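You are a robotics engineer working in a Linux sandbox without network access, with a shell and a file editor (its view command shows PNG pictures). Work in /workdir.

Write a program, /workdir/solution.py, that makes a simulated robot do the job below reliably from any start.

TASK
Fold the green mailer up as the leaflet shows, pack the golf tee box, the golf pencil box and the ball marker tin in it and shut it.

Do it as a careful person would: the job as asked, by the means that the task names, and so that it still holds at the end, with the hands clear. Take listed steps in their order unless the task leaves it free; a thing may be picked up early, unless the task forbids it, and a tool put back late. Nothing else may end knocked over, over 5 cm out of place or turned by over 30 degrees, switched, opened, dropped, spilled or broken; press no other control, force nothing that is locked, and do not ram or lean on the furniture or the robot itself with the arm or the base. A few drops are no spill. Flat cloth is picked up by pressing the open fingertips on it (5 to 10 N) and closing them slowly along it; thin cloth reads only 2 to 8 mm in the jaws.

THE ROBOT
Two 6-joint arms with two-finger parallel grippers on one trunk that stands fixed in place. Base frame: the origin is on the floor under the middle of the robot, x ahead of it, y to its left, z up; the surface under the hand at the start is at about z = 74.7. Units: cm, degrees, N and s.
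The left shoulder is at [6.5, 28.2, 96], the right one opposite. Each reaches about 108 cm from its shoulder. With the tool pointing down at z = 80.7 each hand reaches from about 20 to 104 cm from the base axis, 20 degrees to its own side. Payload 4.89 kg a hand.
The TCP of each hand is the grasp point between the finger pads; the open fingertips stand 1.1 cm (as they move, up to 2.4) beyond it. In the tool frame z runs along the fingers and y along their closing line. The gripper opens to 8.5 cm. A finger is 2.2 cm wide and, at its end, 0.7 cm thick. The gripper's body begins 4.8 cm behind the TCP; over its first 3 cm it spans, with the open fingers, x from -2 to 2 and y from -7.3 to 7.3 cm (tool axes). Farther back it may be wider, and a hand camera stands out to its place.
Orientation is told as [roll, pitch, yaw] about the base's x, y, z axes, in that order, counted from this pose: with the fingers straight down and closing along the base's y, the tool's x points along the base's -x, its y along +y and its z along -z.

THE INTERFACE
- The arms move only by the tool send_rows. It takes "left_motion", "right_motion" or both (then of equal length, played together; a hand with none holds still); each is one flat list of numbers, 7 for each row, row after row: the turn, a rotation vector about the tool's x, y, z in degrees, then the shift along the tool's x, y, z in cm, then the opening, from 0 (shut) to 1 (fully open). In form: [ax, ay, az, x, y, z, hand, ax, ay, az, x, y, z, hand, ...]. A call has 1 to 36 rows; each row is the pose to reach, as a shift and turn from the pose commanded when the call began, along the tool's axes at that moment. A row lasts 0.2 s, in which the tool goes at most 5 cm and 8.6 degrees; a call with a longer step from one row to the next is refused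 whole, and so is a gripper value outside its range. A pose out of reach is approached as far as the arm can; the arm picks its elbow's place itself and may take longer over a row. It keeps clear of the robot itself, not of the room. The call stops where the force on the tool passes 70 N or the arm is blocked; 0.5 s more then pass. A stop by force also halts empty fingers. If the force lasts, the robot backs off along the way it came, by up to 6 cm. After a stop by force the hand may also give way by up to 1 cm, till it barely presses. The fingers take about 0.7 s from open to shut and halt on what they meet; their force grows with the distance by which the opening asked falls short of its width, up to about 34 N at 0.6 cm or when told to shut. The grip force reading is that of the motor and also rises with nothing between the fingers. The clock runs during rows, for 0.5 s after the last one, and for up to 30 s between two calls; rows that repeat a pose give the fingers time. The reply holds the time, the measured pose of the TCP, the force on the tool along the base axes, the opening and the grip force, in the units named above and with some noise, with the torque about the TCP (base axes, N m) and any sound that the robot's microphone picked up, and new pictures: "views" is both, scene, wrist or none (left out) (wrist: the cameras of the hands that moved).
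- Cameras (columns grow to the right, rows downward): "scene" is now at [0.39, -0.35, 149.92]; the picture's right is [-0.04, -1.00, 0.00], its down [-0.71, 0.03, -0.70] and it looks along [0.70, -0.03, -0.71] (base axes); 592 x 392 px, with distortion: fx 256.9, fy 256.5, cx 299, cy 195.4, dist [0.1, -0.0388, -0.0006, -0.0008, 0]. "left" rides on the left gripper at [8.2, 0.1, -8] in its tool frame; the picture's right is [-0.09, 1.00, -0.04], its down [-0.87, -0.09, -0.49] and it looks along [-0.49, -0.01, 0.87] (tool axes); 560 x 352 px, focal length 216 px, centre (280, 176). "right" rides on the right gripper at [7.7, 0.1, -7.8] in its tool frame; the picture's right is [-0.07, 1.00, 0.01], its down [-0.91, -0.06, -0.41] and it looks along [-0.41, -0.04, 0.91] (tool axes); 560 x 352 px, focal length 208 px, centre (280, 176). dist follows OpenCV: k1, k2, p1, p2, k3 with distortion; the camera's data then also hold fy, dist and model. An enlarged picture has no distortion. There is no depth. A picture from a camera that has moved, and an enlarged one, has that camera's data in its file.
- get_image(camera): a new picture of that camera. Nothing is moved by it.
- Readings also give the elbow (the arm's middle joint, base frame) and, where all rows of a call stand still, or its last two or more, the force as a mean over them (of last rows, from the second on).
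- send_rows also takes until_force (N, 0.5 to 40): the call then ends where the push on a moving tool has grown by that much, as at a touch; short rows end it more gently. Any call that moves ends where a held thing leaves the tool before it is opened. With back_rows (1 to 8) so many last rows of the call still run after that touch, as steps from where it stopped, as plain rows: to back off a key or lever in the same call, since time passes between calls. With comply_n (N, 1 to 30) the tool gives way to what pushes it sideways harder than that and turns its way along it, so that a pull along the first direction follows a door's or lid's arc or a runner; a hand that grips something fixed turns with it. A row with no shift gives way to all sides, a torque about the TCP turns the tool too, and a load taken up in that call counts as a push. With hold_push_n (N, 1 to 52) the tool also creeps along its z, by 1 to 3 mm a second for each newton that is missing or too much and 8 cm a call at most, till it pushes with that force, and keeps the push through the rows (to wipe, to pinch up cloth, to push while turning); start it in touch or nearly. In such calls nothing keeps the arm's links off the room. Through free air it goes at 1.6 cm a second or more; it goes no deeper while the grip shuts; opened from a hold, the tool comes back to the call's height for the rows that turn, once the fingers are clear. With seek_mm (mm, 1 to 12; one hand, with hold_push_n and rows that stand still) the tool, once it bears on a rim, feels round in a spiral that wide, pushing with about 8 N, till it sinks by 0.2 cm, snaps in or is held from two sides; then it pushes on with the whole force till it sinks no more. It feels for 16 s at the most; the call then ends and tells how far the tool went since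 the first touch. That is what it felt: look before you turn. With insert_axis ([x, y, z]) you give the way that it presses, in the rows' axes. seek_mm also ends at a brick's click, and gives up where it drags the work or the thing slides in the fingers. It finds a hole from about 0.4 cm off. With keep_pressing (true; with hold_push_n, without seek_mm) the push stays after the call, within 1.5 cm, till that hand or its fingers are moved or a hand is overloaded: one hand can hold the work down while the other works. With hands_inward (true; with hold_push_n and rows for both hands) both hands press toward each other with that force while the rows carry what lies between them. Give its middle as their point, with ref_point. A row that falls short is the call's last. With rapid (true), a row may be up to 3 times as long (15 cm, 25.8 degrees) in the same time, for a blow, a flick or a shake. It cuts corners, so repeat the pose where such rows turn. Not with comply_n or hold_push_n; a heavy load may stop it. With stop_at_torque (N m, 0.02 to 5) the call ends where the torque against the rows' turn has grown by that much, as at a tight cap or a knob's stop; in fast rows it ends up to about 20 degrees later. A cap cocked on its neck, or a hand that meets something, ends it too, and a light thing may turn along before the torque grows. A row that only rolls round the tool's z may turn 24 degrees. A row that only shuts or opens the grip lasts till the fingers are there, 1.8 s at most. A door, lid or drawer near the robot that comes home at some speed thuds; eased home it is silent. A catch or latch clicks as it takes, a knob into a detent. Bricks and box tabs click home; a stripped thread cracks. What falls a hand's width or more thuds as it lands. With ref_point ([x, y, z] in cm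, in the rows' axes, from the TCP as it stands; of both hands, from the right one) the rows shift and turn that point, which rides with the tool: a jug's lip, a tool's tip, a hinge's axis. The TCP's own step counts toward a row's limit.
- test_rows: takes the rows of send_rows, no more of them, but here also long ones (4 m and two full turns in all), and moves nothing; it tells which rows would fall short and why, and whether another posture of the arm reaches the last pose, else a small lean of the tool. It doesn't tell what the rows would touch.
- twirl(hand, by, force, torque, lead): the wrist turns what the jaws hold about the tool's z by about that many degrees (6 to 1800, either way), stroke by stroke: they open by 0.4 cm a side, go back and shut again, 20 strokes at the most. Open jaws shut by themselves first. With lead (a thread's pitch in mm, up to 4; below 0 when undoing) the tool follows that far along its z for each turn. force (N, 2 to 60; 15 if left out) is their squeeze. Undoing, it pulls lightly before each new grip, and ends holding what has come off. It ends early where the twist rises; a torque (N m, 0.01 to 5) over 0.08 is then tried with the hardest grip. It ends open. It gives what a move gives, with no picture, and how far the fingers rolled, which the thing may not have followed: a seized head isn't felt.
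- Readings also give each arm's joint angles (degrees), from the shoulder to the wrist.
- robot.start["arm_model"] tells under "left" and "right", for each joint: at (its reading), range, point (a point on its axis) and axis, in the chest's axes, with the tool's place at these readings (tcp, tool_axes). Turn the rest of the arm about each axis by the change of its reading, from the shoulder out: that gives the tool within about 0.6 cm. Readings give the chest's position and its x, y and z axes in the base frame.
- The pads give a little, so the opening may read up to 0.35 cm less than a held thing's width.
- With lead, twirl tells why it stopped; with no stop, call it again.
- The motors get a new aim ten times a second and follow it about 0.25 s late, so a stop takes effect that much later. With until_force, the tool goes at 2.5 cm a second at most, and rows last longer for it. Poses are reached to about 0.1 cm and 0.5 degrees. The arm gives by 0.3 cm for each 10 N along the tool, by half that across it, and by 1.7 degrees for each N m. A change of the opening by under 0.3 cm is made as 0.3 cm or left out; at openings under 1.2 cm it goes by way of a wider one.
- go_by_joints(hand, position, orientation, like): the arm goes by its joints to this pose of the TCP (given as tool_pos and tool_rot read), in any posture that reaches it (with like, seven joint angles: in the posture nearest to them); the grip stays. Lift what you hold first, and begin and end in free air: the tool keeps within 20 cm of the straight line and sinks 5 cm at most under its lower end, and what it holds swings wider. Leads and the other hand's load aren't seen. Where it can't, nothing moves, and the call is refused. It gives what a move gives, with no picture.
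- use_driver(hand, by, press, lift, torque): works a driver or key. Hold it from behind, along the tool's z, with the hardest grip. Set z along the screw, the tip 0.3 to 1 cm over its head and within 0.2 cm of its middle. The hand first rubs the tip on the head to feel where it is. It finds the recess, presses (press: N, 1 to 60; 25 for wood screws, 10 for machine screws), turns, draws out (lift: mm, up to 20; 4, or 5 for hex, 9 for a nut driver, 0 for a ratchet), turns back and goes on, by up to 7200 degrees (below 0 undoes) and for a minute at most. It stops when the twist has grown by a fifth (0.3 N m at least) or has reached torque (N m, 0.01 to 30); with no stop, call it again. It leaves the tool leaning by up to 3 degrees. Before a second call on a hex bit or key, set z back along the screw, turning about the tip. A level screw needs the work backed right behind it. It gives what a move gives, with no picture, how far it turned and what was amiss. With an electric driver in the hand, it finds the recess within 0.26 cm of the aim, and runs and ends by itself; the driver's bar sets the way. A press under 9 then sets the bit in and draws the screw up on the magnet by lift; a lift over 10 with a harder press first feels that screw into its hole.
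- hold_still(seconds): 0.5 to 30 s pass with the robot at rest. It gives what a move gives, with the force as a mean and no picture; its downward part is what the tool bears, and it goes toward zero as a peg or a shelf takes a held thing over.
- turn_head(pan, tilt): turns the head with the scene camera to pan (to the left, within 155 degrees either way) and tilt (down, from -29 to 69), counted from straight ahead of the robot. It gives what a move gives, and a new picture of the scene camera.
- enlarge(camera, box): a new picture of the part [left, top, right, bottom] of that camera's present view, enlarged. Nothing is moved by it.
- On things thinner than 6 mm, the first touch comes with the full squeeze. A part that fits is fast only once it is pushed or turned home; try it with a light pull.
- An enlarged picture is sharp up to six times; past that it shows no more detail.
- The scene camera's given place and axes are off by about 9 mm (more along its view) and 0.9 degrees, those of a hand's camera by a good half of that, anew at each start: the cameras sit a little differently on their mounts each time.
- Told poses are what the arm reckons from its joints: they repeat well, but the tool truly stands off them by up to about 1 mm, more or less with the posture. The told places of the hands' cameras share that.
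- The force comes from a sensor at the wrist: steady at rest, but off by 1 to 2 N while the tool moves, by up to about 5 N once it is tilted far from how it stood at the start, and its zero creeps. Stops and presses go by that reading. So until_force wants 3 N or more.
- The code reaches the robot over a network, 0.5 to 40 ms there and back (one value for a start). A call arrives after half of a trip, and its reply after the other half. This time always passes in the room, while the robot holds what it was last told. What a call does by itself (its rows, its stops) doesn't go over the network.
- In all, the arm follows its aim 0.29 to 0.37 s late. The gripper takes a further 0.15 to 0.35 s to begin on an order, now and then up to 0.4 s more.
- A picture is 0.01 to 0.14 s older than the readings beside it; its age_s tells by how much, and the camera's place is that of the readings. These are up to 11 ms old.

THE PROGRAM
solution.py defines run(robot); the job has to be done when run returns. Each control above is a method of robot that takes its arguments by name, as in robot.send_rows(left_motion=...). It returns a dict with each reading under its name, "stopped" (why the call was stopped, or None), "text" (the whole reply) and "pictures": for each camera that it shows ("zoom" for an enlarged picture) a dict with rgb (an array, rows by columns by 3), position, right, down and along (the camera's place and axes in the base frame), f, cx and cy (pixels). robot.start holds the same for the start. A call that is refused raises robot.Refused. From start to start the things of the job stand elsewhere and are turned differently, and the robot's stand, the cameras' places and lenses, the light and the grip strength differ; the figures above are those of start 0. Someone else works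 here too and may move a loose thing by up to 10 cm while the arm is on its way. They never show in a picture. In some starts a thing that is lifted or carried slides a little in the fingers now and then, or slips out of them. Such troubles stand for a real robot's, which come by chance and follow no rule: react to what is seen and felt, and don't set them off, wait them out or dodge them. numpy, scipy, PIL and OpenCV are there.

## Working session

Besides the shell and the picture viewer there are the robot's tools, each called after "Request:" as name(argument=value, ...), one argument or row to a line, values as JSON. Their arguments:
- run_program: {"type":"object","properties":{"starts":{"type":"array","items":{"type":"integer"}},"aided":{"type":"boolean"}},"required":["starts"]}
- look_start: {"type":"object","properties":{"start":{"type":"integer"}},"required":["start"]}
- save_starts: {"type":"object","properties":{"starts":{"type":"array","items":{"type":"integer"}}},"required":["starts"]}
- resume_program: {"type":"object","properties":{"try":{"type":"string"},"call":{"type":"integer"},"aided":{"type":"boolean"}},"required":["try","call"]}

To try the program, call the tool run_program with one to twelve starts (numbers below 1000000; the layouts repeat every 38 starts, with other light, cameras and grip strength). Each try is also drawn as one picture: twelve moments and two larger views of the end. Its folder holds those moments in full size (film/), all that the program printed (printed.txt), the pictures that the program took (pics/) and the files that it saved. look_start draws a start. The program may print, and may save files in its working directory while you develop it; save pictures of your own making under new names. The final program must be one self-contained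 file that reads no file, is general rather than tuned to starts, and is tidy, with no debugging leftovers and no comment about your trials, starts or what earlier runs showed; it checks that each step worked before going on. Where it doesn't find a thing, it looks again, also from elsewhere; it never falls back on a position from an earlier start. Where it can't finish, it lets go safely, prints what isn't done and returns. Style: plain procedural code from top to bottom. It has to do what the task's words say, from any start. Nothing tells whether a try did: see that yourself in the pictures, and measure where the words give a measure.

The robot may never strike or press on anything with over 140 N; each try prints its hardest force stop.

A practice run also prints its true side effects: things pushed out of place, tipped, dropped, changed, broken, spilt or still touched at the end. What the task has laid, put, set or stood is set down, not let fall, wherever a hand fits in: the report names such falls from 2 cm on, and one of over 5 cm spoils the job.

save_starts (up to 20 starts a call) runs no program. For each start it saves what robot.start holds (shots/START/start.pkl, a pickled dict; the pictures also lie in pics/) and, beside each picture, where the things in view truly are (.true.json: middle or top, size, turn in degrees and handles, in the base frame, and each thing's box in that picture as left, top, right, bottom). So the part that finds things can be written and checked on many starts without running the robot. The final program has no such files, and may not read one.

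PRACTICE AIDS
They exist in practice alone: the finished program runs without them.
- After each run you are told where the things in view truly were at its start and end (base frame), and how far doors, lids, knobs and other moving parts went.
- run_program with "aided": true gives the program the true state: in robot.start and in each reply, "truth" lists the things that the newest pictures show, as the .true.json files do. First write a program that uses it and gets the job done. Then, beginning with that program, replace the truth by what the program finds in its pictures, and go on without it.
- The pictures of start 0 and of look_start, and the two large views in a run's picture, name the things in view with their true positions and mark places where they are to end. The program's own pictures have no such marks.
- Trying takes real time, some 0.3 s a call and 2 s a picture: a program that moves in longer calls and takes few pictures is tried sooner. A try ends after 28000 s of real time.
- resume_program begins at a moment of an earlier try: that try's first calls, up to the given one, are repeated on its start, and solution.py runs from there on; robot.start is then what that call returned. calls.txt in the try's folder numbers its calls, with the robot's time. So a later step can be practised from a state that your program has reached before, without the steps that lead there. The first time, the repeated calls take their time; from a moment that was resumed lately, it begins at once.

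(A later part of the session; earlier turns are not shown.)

```bash
cd /workdir && cat src/e_pack.py
```

```text
# ---------------------------------------------------------------- finding the golf things

TIN, TEES, PENCILS = 'ball marker tin', 'golf tee box', 'golf pencil box'
SIZES = {TIN: (5.0, 5.0, 1.7), TEES: (8.7, 4.6, 1.8), PENCILS: (9.4, 3.4, 1.6)}
WORDS = {TEES: (('GOLF', 0.08, 0.49), ('TEES', 0.535, 0.92)), PENCILS: (('GOLF', 0.08, 0.39), ('PENCILS', 0.425, 0.92))}
TRAY_FLOOR = 0.5


def top_face(name, slant):
    """A box's printed words and stripe, or the tin's outline as it looks from a camera at this slant."""
    face = np.zeros((200, 200), np.uint8)
    if name == TIN:
        foot = 100 + np.clip(slant[:2], -1.5, 1.5) * [1, -1] * 70 * SIZES[TIN][2] / SIZES[TIN][0]
        return cv2.line(face, (100, 100), (int(foot[0]), int(foot[1])), 255, 140)
    face[144:158] = 255
    for word, start, end in WORDS[name]:
        ink = cv2.putText(np.zeros((80, 400), np.uint8), word, (5, 60), cv2.FONT_HERSHEY_SIMPLEX, 2, 255, 7)
        left, top, width, height = cv2.boundingRect(ink)
        area = face[47:93, int(200 * start):int(200 * end)]
        area[:] = cv2.resize(ink[top:top + height, left:left + width], area.shape[::-1], interpolation=cv2.INTER_AREA)
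    return face


def marks(name, view, grid, cell):
    """The same kind of marks as the picture shows them on a level grid."""
    red, green, blue = cv2.split(cv2.GaussianBlur(resample(view, view['rgb'], grid).astype(np.float32), (3, 3), 0))
    window = np.ones((int(0.7 / cell) | 1,) * 2)
    if name == TIN:
        blueness = np.clip((blue - np.maximum(red, 0.85 * green)) / (blue + red + 30), 0.04, 0.14)
        return 2 * cv2.morphologyEx(blueness, cv2.MORPH_CLOSE, window)
    paper, paper_blue = (cv2.morphologyEx(channel, cv2.MORPH_CLOSE, window) for channel in (red, blue))
    yellow = (paper - paper_blue) / (paper + paper_blue + 10)
    return np.minimum((paper - red) / (paper + 20), 0.3) * (yellow > 0.08 if name == PENCILS else yellow < 0.35)


def match(name, view, middle, reach, yaws, scales, cell):
    """The best place for a thing's top near middle for each of these turns and sizes, the best one first."""
    half = reach + 6.5
    down, along = np.mgrid[-half:half:cell, -half:half:cell]
    grain = 0.012 * (np.indices(down.shape).sum(0) % 2).astype(np.float32)
    size = np.array(SIZES[name][:2]) / (0.7 if name == TIN else 1) / cell
    sight = eye(view)[0] - middle
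    full = top_face(name, sight / sight[2]).astype(np.float32)
    faces = [cv2.GaussianBlur(cv2.resize(full, tuple(np.round(size * scale).astype(int)), interpolation=cv2.INTER_AREA),
                              (0, 0), 1.3) for scale in scales]
    places = []
    for yaw in yaws:
        grid = middle + np.dstack([along, -down, 0 * down]) @ turn_z(yaw).T
        seen = cv2.GaussianBlur(marks(name, view, grid, cell), (0, 0), 1) + grain
        for face in faces:
            scores = cv2.matchTemplate(seen, face, cv2.TM_CCOEFF_NORMED)
            if name != TIN:
                words = cv2.matchTemplate(seen, face[:int(0.6 * len(face))], cv2.TM_CCOEFF_NORMED)[:len(scores)]
                stripe = cv2.matchTemplate(seen, face[int(0.5 * len(face)):], cv2.TM_CCOEFF_NORMED)[-len(scores):]
                scores = (scores + np.minimum(words, stripe)) / 2
            _, score, _, (column, row) = cv2.minMaxLoc(scores)
            top = (grid[row, column] + grid[row + face.shape[0] - 1, column + face.shape[1] - 1]) / 2
            length, width = SIZES[name][:2] * np.divide(face.shape[::-1], size)
            places.append(dict(score=score, top=top, yaw=yaw, length=length, width=width))
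    return sorted(places, key=lambda place: -place['score'])


def spot(name, view, middle, reach):
    """Search a picture for a thing whose top lies at the height of middle; None if it is not there."""
    steps = np.arange(0.9, 1.11, 0.02)
    if name == TIN:
        found = match(name, view, match(name, view, middle, reach, [0], [1], 0.16)[0]['top'], 0, [0], steps, 0.07)[0]
    else:
        guesses = match(name, view, middle, reach, range(0, 360, 6), [0.95, 1.05], 0.16)[:8]
        guesses += match(name, view, guesses[0]['top'], 4, guesses[0]['yaw'] + np.array([174, 180, 186]), [0.95, 1.05], 0.16)[:1]
        found = max((match(name, view, guess['top'], 0, guess['yaw'] + np.array([-2, 2]), steps[1::2], 0.1)[0]
                     for guess in guesses), key=lambda guess: guess['score'])
        found = match(name, view, found['top'], 0, found['yaw'] + np.arange(-3, 4, 1.5),
                      [(a, b) for a in steps for b in (0.94, 1, 1.06)], 0.07)[0]
    told(name, view['camera'], found, view)  #DBG
    return found if found['score'] > (0.78 if name == TIN else 0.6) else None


def spot_near(name, camera, middle, reach):
    area = middle + (reach + 5) * np.array([(1, 0, 0), (-1, 0, 0), (0, 1, 0), (0, -1, 0)])
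    return spot(name, zoom(camera, area, 0), middle, reach)


def spot_inside(name):
    """Look into the mailer for a thing on its floor or on top of another thing."""
    for v in (0, 1.5):
        go('right', *[pose([0, v, z], aim(180, 270, 4 + 4 * v), OPEN) for z in (16, 13 - 2 * v)])
        wait(0.5)
        view = zoom('right', to_base([(u, v, 2) for u in (-8, 8) for v in (-5.5, 5.5)]))
        for layer in (0, 1.7):
            found = spot(name, view, to_base([0, 0, CARD + layer + SIZES[name][2]]), 6)
            if found and is_inside(found):
                return found
    return None


def is_inside(found):
    return np.all(np.abs(to_mailer(found['top'])[:2]) < (8, 5.5))


def find_thing(name):
    """Look where things were last seen and all over the table, with the head and then from the hand."""
    height = model['z'] + TRAY_FLOOR + SIZES[name][2]
    last = state['seen'].get(name) or state['seen'].get(TIN)
    areas = [(*last['top'][:2], 16)] if last else []
    areas += [(62, -17, 28), (*to_base([14, 0, 0])[:2], 20), (42, -15, 18), (82, -15, 18), (62, -45, 25)]
    for camera in ('scene', 'right'):
        for x, y, reach in areas:
            if camera == 'right':
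                go('right', (np.array([x - 3, y, height + 28]), turn_z(-90) @ aim(180, 270, 25), OPEN))
                wait(0.5)
            found = spot_near(name, camera, np.array([x, y, height]), reach)
            if found and not is_inside(found):
                state['seen'][name] = found
                return found
    raise RuntimeError('the %s was not found' % name)


# ---------------------------------------------------------------- packing

# For each thing: the hand's lean that clears the upright lid; how far from its middle and how deep it is
# gripped; the side of the mailer that it goes to and its v there, which leaves room for the tuck and the wings.
LEAN = {TIN: 17, TEES: 8, PENCILS: 8}
GRIP_SHIFT = {TIN: 0, TEES: 1, PENCILS: 1.5}
GRIP_DEPTH = {TIN: 1.2, TEES: 1.3, PENCILS: 0.85}
SLOT = {TIN: (1, 2.6), TEES: (-1, 0.4), PENCILS: (0, 0.7)}


def choose_grip(name, found, attempt):
    """The heading of the wrist and the shift along the thing that leave the fingers most room."""
    def merit(grip):
        heading, shift = grip
        fingers = np.array([(shift + along, side * (found['width'] / 2 + 1.3), 0) for along in (-1.1, 0, 1.1) for side in (-1, 1)])
        fingers = found['top'] + fingers @ turn_z(model['yaw'] + heading).T
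        room = [(np.abs((fingers - other['top']) @ turn_z(other['yaw']))[:, :2] - (other['length'] / 2, other['width'] / 2)).max(1).min()
                for key, other in state['seen'].items() if key != name]
        change = (0, 0, 1, -1)[attempt % 4]
        return min(room + [0.8]) - abs(heading - 270 - 50 * change) / 300 - abs(shift - GRIP_SHIFT[name] - change) / 10

    if name == TIN:
        return max(((heading, 0) for heading in range(225, 405, 15)), key=merit)
    return max((((found['yaw'] - model['yaw'] - 45) % 180 + 225, shift) for shift in np.arange(-1.5, 2.1, 0.5)), key=merit)


def holds_thing():
    return opening('right') > max(1.2, state['right'][2] + 0.08) and state['reading']['right_grasp_force'] > 2


def pick_up(name, found, attempt):
    """Take a thing gently across its width, after a last look from close by; returns how it is held."""
    def over(z, width):
        tip = to_mailer(found['top']) + turn_z(heading) @ [shift, 0, z]
        return pose(tip, aim(heading - 90, heading, LEAN[name]), width)

    heading, shift = choose_grip(name, found, attempt)
    for height, reach in () if is_inside(found) else ((14, 12), (4, 5), (4, 5), (4, 5)):
        go('right', over(height, OPEN))
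        wait(0.5)
        seen = spot_near(name, 'right', found['top'], reach) or spot_near(name, 'scene', found['top'], 12)
        if not seen and height < 10:
            raise RuntimeError('the %s is no longer there' % name)
        if seen:
            moved = np.linalg.norm(seen['top'] - found['top'])
            found = state['seen'][name] = seen
            if height < 10 and moved < 1:
                heading += 0 if name == TIN else (found['yaw'] - model['yaw'] - heading + 90) % 180 - 90
                break
            heading, shift = choose_grip(name, found, attempt)
    width = max(found['width'], SIZES[name][1]) + 1.2
    go('right', *[over(max(4, fingertip('right')[2] - 3), width)] * 4, over(1.5, width))
    go('right', over(-GRIP_DEPTH[name] - 0.25 * (attempt > 1), width), step=0.4, until_force=5)
    depth = to_mailer(found['top'])[2] - fingertip('right')[2]
    if depth < 0.55:
        raise RuntimeError('the fingers did not get down beside the %s' % name)
    # The cartons bear little, so the jaws close a millimetre more each time until they lag behind.
    for grip in np.arange(SIZES[name][1] + 0.2, SIZES[name][1] - 1, -0.1):
        go('right', *[over(-depth, grip + 0.6)] * 3, *[over(-depth, grip)] * 3)
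        if opening('right') > grip + 0.12 and state['reading']['right_grasp_force'] > 9:
            break
    held = dict(width=opening('right') + 0.1, grip=grip, depth=depth, shift=shift)
    show('gripped %.2f %.1fN c%.2f h%.0f s%.1f' % (depth, state['reading']['right_grasp_force'], grip, heading, shift))  #DBG
    if not holds_thing():
        raise RuntimeError('the %s is not between the fingers' % name)
    go('right', over(1.5, grip), step=1)
    return held


def gap_for_pencils(width):
    """The u between the packed tees and tin that leaves room for a finger beside the tees."""
    left, right = (to_mailer(state['seen'][name]['top'])[0] - SLOT[name][0] * state['seen'][name]['width'] / 2
                   for name in (TEES, TIN))
    return np.clip(right - width / 2 - np.clip((right - left - width - 1.3) / 2, 0.1, 0.5), -2, 2)


def stow(name, held):
    """Set the thing down in the mailer. The tin is pushed to the right, the tees to the left, and the pencils go between."""
    def at(u, v, z, width=held['grip'], roll=0, finger=0):
        tool = turn_x(LEAN[name]) @ turn_y(roll) @ aim(180)
        return pose([u, v, z], tool, width, (0, -finger * width / 2, 0))

    def carry(*path, **options):
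        go('right', *path, **options)
        if not holds_thing():
            raise RuntimeError('the %s slipped out of the fingers' % name)

    side, middle = SLOT[name]
    entry = max(middle - 0.9, -0.1)
    u, v = side * 1.5 or gap_for_pencils(held['width']), entry - held['shift']
    floor = CARD + SIZES[name][2] - held['depth']
    start = fingertip('right')
    if not is_inside(state['seen'][name]):
        if start[0] > 24:
            carry(at(22, np.clip(start[1], -8, 0), start[2]), at(17, v - 1, 9.5), step=2)
        else:
            carry((state['right'][0] + UP * (9.5 - start[2]), *state['right'][1:]), step=2)
        carry(at(u, v, 9.5), step=2)
        found = name != TIN and spot(name, take_picture('right'), to_base([u, entry, 9.7 + held['depth']]), 2)
        slid = to_mailer(found['top'])[1] - entry if found else 0
        if abs(slid) > 0.5:
            v = np.clip(v - slid, -2.6, 1.4)
    # The height at which the way down ends tells whether the thing met the rim or another thing, or a finger did.
    for change in (0.4, -0.8, 0):
        carry(at(u, v, floor - 0.4), step=0.4, until_force=4)
        z = fingertip('right')[2]
        show('down %.2f/%.2f u %.2f v %.2f' % (z, floor, u, v))  #DBG
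        if z < floor + 0.8 or not change:
            break
        carry(at(u, v, z + 0.2))
        u, v = (u, v + change) if z > floor + 4 else (u - 0.3, v) if z > floor + 1.55 else (u + 0.2, v)
        carry(at(u, v, z + 0.2))
    if z > floor + 4:
        raise RuntimeError('the %s does not go into the mailer' % name)
    carry(at(u, v, z + 0.15), at(u, v + middle - entry, z + 0.15), step=0.3)
    v, width = v + middle - entry, held['width'] + 0.4
    go('right', *[at(u, v, z + 0.1, width)] * 4)
    if side and z < floor + 1.1:
        # The inner finger pushes; the hand rolls so that the outer one rises over the thing.
        limit = 7.8 if name == TIN else np.clip(sum(thing['width'] for thing in state['seen'].values()) - 6, 6.8, 7.15)
        edges = np.linspace(u - side * width / 2, side * (limit - held['width']), 8)
        widths = [width, width, *np.linspace(width, 3.4, 6)]
        go('right', *[at(edge, middle, CARD + 0.65, w, -side * np.degrees(np.arcsin(rise / w)), -side)
                      for edge, w, rise in zip(edges, widths, [0.5, 1.1] + [1.65] * 6)], step=0.4, spin=4)
        show('pushed')  #DBG
        u, v, width = 0, middle, 3.4
        go('right', at(side * 0.7, v, 3.2, width, -side * 18), step=1)
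    go('right', at(u, v, max(4.5, z), width), at(u, v, 12, width), step=1.5)


def pack(name):
    found = None
    for attempt in range(6):
        show('== pack %s %d' % (name, attempt))  #DBG
        try:
            stow(name, pick_up(name, found or find_thing(name), attempt))
            set_down = True
        except RuntimeError as trouble:
            print('pack the %s: %s' % (name, trouble))
            show('TROUBLE'); snap()  #DBG
            let_go()
            look()
            set_down = False
        found = spot_inside(name)
        look()
        if found:
            state['seen'][name] = found
            u, v, _ = to_mailer(found['top'])
            askew = 0 if name == TIN else abs((found['yaw'] - model['yaw']) % 180 - 90)
            if set_down or attempt > 3 or abs(u) > 1.8 or abs(v) > 2.3 or askew > 15:
                return
    raise RuntimeError('could not pack the ' + name)
```

```bash
cd /workdir && cat src/a_base.py src/g_run.py
```

```text
"""Fold the green mailer, pack the three golf things in it and shut it.

Places on the mailer are given in its own frame: u to its right, v to its back and z up
from the table, with the origin under the middle of its base. Units are cm, degrees and N.
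"""
import cv2
import numpy as np
from scipy.spatial.transform import Rotation

HANDS = ('left', 'right')
SIDE = {'left': -1, 'right': 1}
OTHER = {'left': 'right', 'right': 'left'}
OUTWARD = {'left': 180, 'right': 0}
UP = np.array([0.0, 0.0, 1.0])
DOWN = np.diag([-1.0, 1.0, -1.0])
OPEN = 8.5
CARD = 0.3

state = {}   # the robot, its newest readings and the pose last commanded to each hand
model = {}   # the mailer's place, its fold angles and the cameras' mounting errors


# ---------------------------------------------------------------- geometry

def turn(vector):
    return cv2.Rodrigues(np.radians(np.asarray(vector, float)))[0]


def turn_x(angle):
    return turn([angle, 0, 0])


def turn_y(angle):
    return turn([0, angle, 0])


def turn_z(angle):
    return turn([0, 0, angle])


def cos_sin(angle):
    return np.cos(np.radians(angle)), np.sin(np.radians(angle))


def to_base(points, place=model):
    return np.asarray(points, float) @ turn_z(place['yaw']).T + [place['x'], place['y'], place['z']]


def to_mailer(points):
    return (np.asarray(points, float) - to_base([0, 0, 0])) @ turn_z(model['yaw'])


def tip_length(width):
    """How far the fingertips stand beyond the TCP at this opening."""
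    return np.sqrt(5.715 ** 2 - (width / 2 - 0.544) ** 2) - 3.25


def tip_reach(tool, direction, half=(1.1, 0.42)):
    """How far the end face of the shut fingers extends from its middle in this direction."""
    return np.abs(tool.T @ direction)[:2] @ half


def aim(closing, toward=0, lean=0):
    """Tool axes that close along one azimuth, with the wrist leaning toward another."""
    c, s = cos_sin(toward)
    return turn([-s * lean, c * lean, 0]) @ turn_z(closing - 90) @ DOWN


def pose(tip, tool, width=0, offset=(0, 0, 0)):
    """Hand pose that puts the point between the fingertips (plus a tool offset) at a mailer place."""
    axes = turn_z(model['yaw']) @ tool
    return to_base(tip) - axes @ (UP * tip_length(width) + offset), axes, width


def swing_twist(axes):
    """Split tool axes into a lean (a level rotation vector) and a turn about the upright."""
    wrist = -axes[:, 2]
    level = np.cross(UP, wrist)
    size = np.linalg.norm(level)
    swing = level / max(size, 1e-9) * np.degrees(np.arctan2(size, wrist[2]))
    rest = turn(-swing) @ axes @ DOWN
    return swing + UP * np.degrees(np.arctan2(rest[1, 0], rest[0, 0]))


# ---------------------------------------------------------------- motion

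def measured(hand):
    reading = state['reading']
    axes = Rotation.from_euler('xyz', reading[hand + '_tool_rot'], degrees=True).as_matrix() @ DOWN
    return np.array(reading[hand + '_tool_pos'], float), axes


def opening(hand):
    return state['reading'][hand + '_grip_width']


def force(hand):
    return np.array(state['reading'][hand + '_contact_force']) @ turn_z(model['yaw'])


def fingertip(hand):
    position, axes = measured(hand)
    return to_mailer(position + axes[:, 2] * tip_length(opening(hand)))


def wait(seconds):
    state['reading'] = state['robot'].hold_still(seconds=seconds)


def in_rows(paths, step, spin):
    """Cut the hands' paths into equally many rows of limited length and turn."""
    rows = {hand: [] for hand in paths}
    last = {hand: state[hand] for hand in paths}
    for index in range(max(len(path) for path in paths.values())):
        legs, count = {}, 1
        for hand, path in paths.items():
            goal = path[min(index, len(path) - 1)]
            start, end = (np.r_[p[0], swing_twist(p[1]), p[2]] for p in (last[hand], goal))
            change = end - start
            swing = np.hypot(change[3], change[4])
            angle = 1.05 * (0.6 * swing + max(abs(change[5]), 0.4 * swing))
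            count = max(count, int(np.ceil(max(np.linalg.norm(change[:3]) / step, angle / spin))))
            legs[hand], last[hand] = (start, end), goal
        for hand, (start, end) in legs.items():
            for q in np.linspace(start, end, count + 1)[1:]:
                rows[hand].append((q[:3], turn([q[3], q[4], 0]) @ turn_z(q[5]) @ DOWN, q[6]))
    return rows


def move(paths, step=4.0, spin=8.0, **options):
    """Play a list of poses for one or both hands. True if the move ended early at a touch."""
    rows = in_rows(paths, step, spin)
    while any(rows.values()):
        motions = {}
        for hand in rows:
            origin, frame, _ = state[hand]
            motions[hand + '_motion'] = [
                float(value) for position, axes, width in rows[hand][:36]
                for value in (*Rotation.from_matrix(frame.T @ axes).as_rotvec(degrees=True),
                              *(position - origin) @ frame, np.clip(width / OPEN, 0, 1))]
        reading = state['reading'] = state['robot'].send_rows(**motions, **options)
        state['clicks'] += sum(line.count('click') for line in reading['text'].split('\n') if 'heard' in line)
        stop = reading['stopped']
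        done = int(stop.split('row ')[1].split()[0].strip(':')) if stop and 'in row ' in stop else 36
        for hand in rows:
            state[hand] = rows[hand][:done][-1]
        wanted = {hand: rows.get(hand, [])[done:] or [state[hand]] for hand in HANDS}
        rows = {hand: rows[hand][done:] for hand in rows}
        short = [hand for hand in HANDS if hand + ' hand out of reach' in reading['text']]
        for hand in HANDS if stop else short:
            state[hand] = (*measured(hand), state[hand][2])
        if stop and 'held thing left' in stop:
            rows = in_rows(wanted, step, spin)
        elif stop and 'until_force' in options:
            return True
        elif stop:
            raise RuntimeError('a move was ' + stop)
        elif short and any(rows.values()):
            rows = in_rows(rows, step, spin)
    return False


def go(hand, *path, **options):
    return move({hand: path}, **options)


def lookout(hand):
    """Resting pose beside and above the mailer, from which the hand's camera sees all of it."""
    return pose([SIDE[hand] * 21, 0, 26], aim(180, OUTWARD[hand], 32))


def park():
    move({hand: [lookout(hand)] for hand in HANDS})


# ---------------------------------------------------------------- the job

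def let_go():
    """Set down what is held, open the fingers a little and draw both hands back and up."""
    for hand in HANDS:
        try:
            if hand == 'right' and holds_thing():
                go(hand, (state[hand][0] - UP * fingertip(hand)[2], *state[hand][1:]), step=0.4, until_force=4)
            position, axes = measured(hand)
            width = min(OPEN, opening(hand) + 1.2)
            clear = position - axes[:, 2] * np.clip(model['z'] + 28 - position[2], 1, 14)
            go(hand, *[(position + UP * 0.2, axes, width)] * 4, (clear, axes, width), step=2)
        except (RuntimeError, state['robot'].Refused) as trouble:
            print('The %s hand could not draw back: %s' % (hand, trouble))


def work(name, action, is_done, folds=(), tries=4):
    """Carry out one step and look at the result, again if need be."""
    for attempt in range(tries):
        show('== %s %d' % (name, attempt))  #DBG
        try:
            action(attempt)
        except RuntimeError as trouble:
            print('%s: %s' % (name, trouble))
            show('TROUBLE'); snap()  #DBG
            let_go()
        look(*[fold for fold in folds if fold not in state['locked']])
        if is_done():
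            return
    raise RuntimeError('could not ' + name)


def make_room(stage):
    """Move the mailer to where the next steps suit the arms and clear the other things."""
    goal = choose_place(stage)

    def is_there():
        return (place_cost(stage, [model[key] for key in PLACE]) < place_cost(stage, goal) + 1
                or np.all(np.abs([model[key] for key in PLACE] - goal) < (1.5, 1.5, 6)))

    if not is_there():
        try:
            work('move the mailer', lambda attempt: drag_to(goal), is_there, tries=3)
        except RuntimeError as trouble:
            print('Going on where the mailer stands: %s' % trouble)


def fold_tray():
    work('raise the front wall', fold_front_wall, lambda: model['front wall'] > 64, ['front wall'], 6)
    work('raise the back wall', fold_back_wall, lambda: model['back wall'] > 77, ['back wall'])
    make_room('sides')
    for hand in HANDS:
        ears = [hand + ' front ear', hand + ' back ear']
        work('fold the %s ears' % hand, lambda attempt: fold_ears(hand, attempt),
             lambda: min(model[ear] for ear in ears) > 62, ears)
    for hand in ('right', 'left'):
        work('lock the %s side' % hand, lambda attempt: fold_side(hand, attempt),
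             lambda: hand + ' inner wall' in state['locked'], side_folds(hand))
    make_room('lid')


def close_mailer():
    for hand in HANDS:
        work('fold the %s wing' % hand, lambda attempt: fold_wing(hand, attempt), lambda: model[hand + ' wing'] > 76, [hand + ' wing'])
    work('fold the tuck', fold_tuck, lambda: model['tuck'] > 33, ['tuck'])
    work('shut the lid', shut_lid, lambda: state.get('lid down') and model['lid'] > 85, ['lid', 'tuck'], 3)


def run(robot):
    state.clear()
    state.update(robot=robot, reading=robot.start, clicks=0, lens={}, locked={}, seen={})
    model.clear()
    model.update({key: 0.0 for key in [*PANELS, *PLACE]}, z=75.0)
    for hand in HANDS:
        state[hand] = (*measured(hand), min(OPEN, opening(hand)))
        state['lens'][hand] = dict(robot.start['pictures'][hand], camera=hand, hand=measured(hand))
    spy()  #DBG
    try:
        place_blank()
        fold_tray()
        for name in SIZES:
            find_thing(name)
        for name in SIZES:
            pack(name)
        things('packed')  #DBG
        close_mailer()
    except (RuntimeError, robot.Refused) as trouble:
        let_go()
        print('Not finished: %s' % trouble)
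```

```bash
cd /workdir && ls runs | tail -20; ls runs/039_start44; cat runs/039_start44/printed.txt | tail -20; grep -n -i -E "tin|grip|down|left" runs/039_start44/log.txt | tail -60
```

```text
035_start3
035_start4
035_start5
035_start8
035_start9
036_start9
037_start9
038_start9
039_start38
039_start39
039_start40
039_start41
039_start44
039_start45
039_start47
039_start49
039_start50
039_start52
039_start54
039_start56
cal023.pkl
calls.txt
film
film.png
fit006.jpg
fit023.jpg
fit041.jpg
fit077.jpg
fit087.jpg
fit105.jpg
fit123.jpg
fit156.jpg
fit184.jpg
fit194.jpg
fit229.jpg
fit237.jpg
fit263.jpg
fit300.jpg
fit334.jpg
fit348.jpg
fit362.jpg
fit378.jpg
fit399.jpg
it195.jpg
it195.pkl
it196.jpg
it196.pkl
it197.jpg
it197.pkl
it198.jpg
it198.pkl
it201.jpg
it201.pkl
it204.jpg
it204.pkl
it232.jpg
it232.pkl
it258.jpg
it258.pkl
it264.jpg
it264.pkl
it267.jpg
it267.pkl
it270.jpg
it270.pkl
it286.jpg
it286.pkl
it295.jpg
it295.pkl
it301.jpg
it301.pkl
it304.jpg
it304.pkl
it307.jpg
it307.pkl
it322.jpg
it322.pkl
it329.jpg
it329.pkl
log.txt
look041.pkl
look077.pkl
look087.pkl
look105.pkl
look123.pkl
look156.pkl
look184.pkl
look194.pkl
look229.pkl
look237.pkl
look263.pkl
look300.pkl
look334.pkl
look348.pkl
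look362.pkl
look378.pkl
look399.pkl
pics
printed.txt
rows.pkl
solution.py
st006.pkl
st023.pkl
st041.pkl
st077.pkl
st087.pkl
st105.pkl
st123.pkl
st156.pkl
st184.pkl
st194.pkl
st229.pkl
st237.pkl
st263.pkl
st300.pkl
st334.pkl
st348.pkl
st362.pkl
st378.pkl
st399.pkl
26:== fold the left ears 0 #87
50:== lock the left side 0 #156
69:== pack ball marker tin 0 #197
73:gripped 1.19 36.4N c4.50 h255 s0.0 #214 L0.00 F1,-1,-1 R4.64 F-0,0,0 M0.1,-0.1,0 t0
74:down 1.91/0.81 u 1.50 v 1.70 #219 L0.00 F1,-0,-1 R4.64 F-1,1,-0 M0.1,-0.1,0 t0
75:pack the ball marker tin: the ball marker tin slipped out of the fingers
80:== pack ball marker tin 1 #237
81:gripped 1.21 19.2N c4.40 h270 s0.0 #248 L0.00 F1,-1,-0 R4.64 F-1,1,-1 M0.1,-0.1,0 t0
82:down 0.86/0.79 u 1.50 v 1.70 #250 L0.00 F1,-1,-0 R4.64 F-1,0,1 M0.1,-0.1,0 t0
90:gripped 1.22 10.3N c3.90 h378 s1.0 #282 L0.00 F0,-1,-1 R4.25 F-1,1,-0 M0.1,-0.2,0 t0
92:down 1.09/0.88 u -1.50 v -1.10 #287 L0.00 F0,-1,-1 R4.25 F-0,0,1 M0.1,-0.2,0 t0
100:gripped 0.86 9.6N c2.90 h302 s1.5 #318 L0.00 F0,-1,-0 R3.19 F-1,0,0 M0.1,-0.2,0 t0
102:down 1.14/1.04 u 0.74 v -1.60 #323 L0.00 F0,-1,-0 R3.19 F-1,1,1 M0.1,-0.2,0 t0
106:== fold the left wing 0 #334
```

```bash
cd /workdir && sed -n 69,90p runs/039_start44/log.txt; sed -n 205,232p runs/039_start44/calls.txt | cut -c1-400; cat src/z_dbg.py
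```

```text
== pack ball marker tin 0 #197
scene #198 0.98 at [36.72 -3.48] 90 LW 5.0,5.0 err [ 0.49 0.41 -0.04] 0 true [4.7, 4.7] age 0
right #201 0.98 at [37.01 -3.12] 90 LW 4.7,4.7 err [ 0.2 0.06 -0.04] 0 true [4.7, 4.7] age 0
right #204 0.97 at [37.07 -3.2 ] 90 LW 4.7,4.7 err [ 0.14 0.13 -0.04] 0 true [4.7, 4.7] age 0
gripped 1.19 36.4N c4.50 h255 s0.0 #214 L0.00 F1,-1,-1 R4.64 F-0,0,0 M0.1,-0.1,0 t0
down 1.91/0.81 u 1.50 v 1.70 #219 L0.00 F1,-0,-1 R4.64 F-1,1,-0 M0.1,-0.1,0 t0
pack the ball marker tin: the ball marker tin slipped out of the fingers
TROUBLE #220 L0.00 F1,-1,-1 R5.52 F-1,0,0 M0.1,-0.1,0 t0
look #229 t539 at 61.1,15.0,-90.1 ag 0.93 err 0.12,-0.14,0.1 z0.06 LWT=84/91
right #232 0.99 at [1.46 1.79] 90 LW 4.8,4.8 err [ 0.15 -0.03 -0.04] 0 true [4.7, 4.7] age 0
look #237 t546 at 61.1,15.0,-90.1 ag 0.93 err 0.12,-0.15,0.1 z0.06 LWT=84/91
== pack ball marker tin 1 #237
gripped 1.21 19.2N c4.40 h270 s0.0 #248 L0.00 F1,-1,-0 R4.64 F-1,1,-1 M0.1,-0.1,0 t0
down 0.86/0.79 u 1.50 v 1.70 #250 L0.00 F1,-1,-0 R4.64 F-1,0,1 M0.1,-0.1,0 t0
pushed #253 L0.00 F0,-1,-1 R3.41 F-2,0,2 M0.2,-0.1,0 t0
right #258 0.98 at [5.14 2.75] 90 LW 4.8,4.8 err [ 0.17 0.01 -0.04] 0 true [4.7, 4.7] age 0
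look #263 t590 at 61.2,14.9,-90.1 ag 0.93 err 0.15,-0.18,0.1 z0.06 LWT=84/91
== pack golf tee box 0 #263
scene #264 0.91 at [ 26.58 -11.38] 19 LW 8.0,4.3 err [ 0.29 0.05 -0.04] -0 true [8.1, 4.3] age 0
right #267 0.91 at [ 26.84 -11.56] 18 LW 8.2,4.3 err [ 0.03 0.23 -0.04] 0 true [8.1, 4.3] age 0
right #270 0.88 at [ 26.82 -11.51] 18 LW 8.0,4.3 err [ 0.05 0.18 -0.04] 0 true [8.1, 4.3] age 0
gripped 1.22 10.3N c3.90 h378 s1.0 #282 L0.00 F0,-1,-1 R4.25 F-1,1,-0 M0.1,-0.2,0 t0
205 499.2 s send_rows
206 501.2 s send_rows
207 503.1 s send_rows
208 504.9 s send_rows
209 506.7 s send_rows
210 508.6 s send_rows
211 510.4 s send_rows
212 512.6 s send_rows
213 514.8 s send_rows
214 517.0 s send_rows
215 518.3 s send_rows
216 521.5 s send_rows
217 523.9 s send_rows
218 524.9 s send_rows
219 529.3 s send_rows
220 530.7 s send_rows
221 530.8 s enlarge
222 531.2 s send_rows
223 532.6 s send_rows
224 535.5 s send_rows
225 537.9 s send_rows
226 538.9 s hold_still
227 538.9 s enlarge
228 539.0 s enlarge
229 539.0 s enlarge
230 542.1 s send_rows
231 543.1 s hold_still
232 543.1 s enlarge

# ---- debugging
import pickle, builtins
np.set_printoptions(precision=2, suppress=True, linewidth=200)
D = dict(calls=0, T={}, fresh=[], n=0)
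def print(*a):
    with open('log.txt', 'a') as f: f.write(' '.join(' '.join(str(x) for x in a).split()) + '\n')
def note(r):
    tr = r.get('truth') or []
    for t in tr: D['T'][t['name'].replace('green mailer ', '').replace('lid wing', 'wing').replace(' flap', '')] = dict(t, at=D['calls'])
    for l in r.get('text', '').split('\n'):
        if 'heard' in l or 'short' in l: print('  >>#%d' % D['calls'], l[:230])
    if r.get('stopped') and 'held thing' not in r['stopped'] and D.get('warn', 1): print('  STOP#%d' % D['calls'], r['stopped'][:90])
class Spy:
    def __init__(s, r): s.r = r; s.Refused = r.Refused
    def __getattr__(s, k):
        def f(**a):
            r = getattr(s.r, k)(**a); D['calls'] += 1; D['warn'] = a.get('until_force', 99) > 5; note(r); return r
        return f
def spy(): note(state['robot'].start); state['robot'] = Spy(state['robot']); D['z'] = D['T'].get('green mailer', {}).get('foot_top_z', [0])[0]
def short(n): return ''.join(w[0] for w in n.split()).upper()
def fresh(): return {k: t for k, t in D['T'].items() if t['at'] > D['calls']-3}
def show(tag):
    s = '%s #%d' % (tag, D['calls'])
    if tag.startswith('=='): D['phase'] = tag[3:-2]
    else:
        for h in HANDS: s += ' %s%.2f F%s' % (h[0].upper(), opening(h), ','.join('%.0f' % x for x in force(h)))
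        m = D['T'].get('green mailer')
        if m: s += ' M%s,%.0f t%s' % (','.join('%.1f' % x for x in to_mailer(m['centre'])[:2]), m['yaw']-model['yaw'], m['tilt'])
        s += ' ' + ' '.join('%s=%.0f' % (short(n), t['now']) for n, t in fresh().items() if t['at'] == D['calls'] and abs(t.get('now', 0)) > 2.5 and (abs(t['now']-90) > 5.5 or n in ('lid', 'tuck')))
    print(s)
def compare(tag, views):
    m = D['T'].get('green mailer'); T = fresh()
    s = '%s #%d t%.0f at %s ag %.2f' % (tag, D['calls'], state['reading']['time'], ','.join('%.1f' % model[k] for k in PLACE), agreement(views, model))
    if m: s += ' err %s,%.1f z%.2f' % (','.join('%.2f' % x for x in to_mailer(m['centre'])[:2]), m['yaw']-model['yaw'], D['z']-model['z'])
    for n in PANELS:
        t = T.get(n, {}).get('now', model[n])
        if abs(t-model[n]) > 4 or 5 < abs(t) < 85 or t > 95: s += ' %s=%.0f' % (short(n), model[n]) + ('/%.0f' % t if n in T else '')
    print(s); pickle.dump((dict(model), {k: v for k, v in state.items() if k not in ('robot', 'reading')}, D['calls'], D['z']), open('st%03d.pkl' % D['calls'], 'wb'))
    ims = []
    for v in views:
        im = v['rgb'].copy(); d = draw(v, model, im.shape[1::-1]); im[cv2.Canny((d*127+128).astype('u1'), 100, 200) > 0] = (255, 0, 255); k = 350/im.shape[0]
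        ims.append(cv2.resize(im, (int(im.shape[1]*k), 350), interpolation=cv2.INTER_AREA))
    cv2.imwrite('fit%03d.jpg' % D['calls'], np.hstack(ims)[..., ::-1])
def keep(tag, views, *a):
    pickle.dump(([{k: x for k, x in v.items() if k not in ('green', 'known', 'tint')} for v in views], dict(model), a, fresh(), {k: v for k, v in state.items() if 'tint' in k}), open('%s%03d.pkl' % (tag, D['calls']), 'wb'))
def snap(): zoom('scene', to_base([(-20, -10, 0), (20, -10, 0), (-20, 10, 15), (20, 10, 15)]), 0)
def things(tag):
    m = D['T'].get('green mailer')
    if m: print(tag, *['%s u %.2f..%.2f v %.2f..%.2f y%.0f z%.2f t%s |' % (n[5:8], c[0]-t['size'][1]/2, c[0]+t['size'][1]/2, c[1]-t['size'][0]/2, c[1]+t['size'][0]/2, (t['yaw']-m['yaw']) % 180-90 if n != TIN else 0, t['foot_top_z'][0]-D['z'], t['tilt'])
        for n in SIZES for t in [D['T'][n]] for c in [(np.array(t['centre'])-m['centre']) @ turn_z(m['yaw'])]])
def restore(robot, path):
    m, s, D['calls'], z = pickle.load(open(path, 'rb')); model.update(m); state.update(s, robot=robot, reading=robot.start); spy(); D['z'] = z; wait(.5)
def told(name, tag, f, view):
    t = D['T'].get(name); s = ' %s #%d %.2f at %s %.0f LW %.1f,%.1f' % (tag, D['calls'], f['score'], to_mailer(f['top'])[:2], (f['yaw']-model['yaw']) % 180, f['length'], f['width'])
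    if t: s += ' err %s %.0f true %s age %d' % (to_mailer([*t['centre'][:2], t['foot_top_z'][1]])-to_mailer(f['top']), (t['yaw']-f['yaw']+90) % 180-90 if name != TIN else 0, t['size'][:2], D['calls']-t['at']) + (' tilt %s' % t['tilt'] if t['tilt'] else '')
    print(s); im = view['rgb'].copy()
    q = f['top'] + np.array([(-1, -1, 0), (1, -1, 0), (1, 1, 0), (-1, 1, 0)])*[f['length']/2, f['width']/2, 0] @ turn_z(f['yaw']).T
    cv2.polylines(im, [project(view, q).astype('i4')], True, (255, 0, 255)); cv2.imwrite('it%03d.jpg' % D['calls'], im[..., ::-1]); keep('it', [view], name, t, f)
_rows = in_rows
def in_rows(paths, step, spin):
    r = _rows(paths, step, spin)
    with open('rows.pkl', 'ab') as f: pickle.dump((D.get('phase'), {h: [(to_mailer(p), turn_z(-model['yaw']) @ a, w) for p, a, w in r[h]] for h in r}), f)
    return r
```

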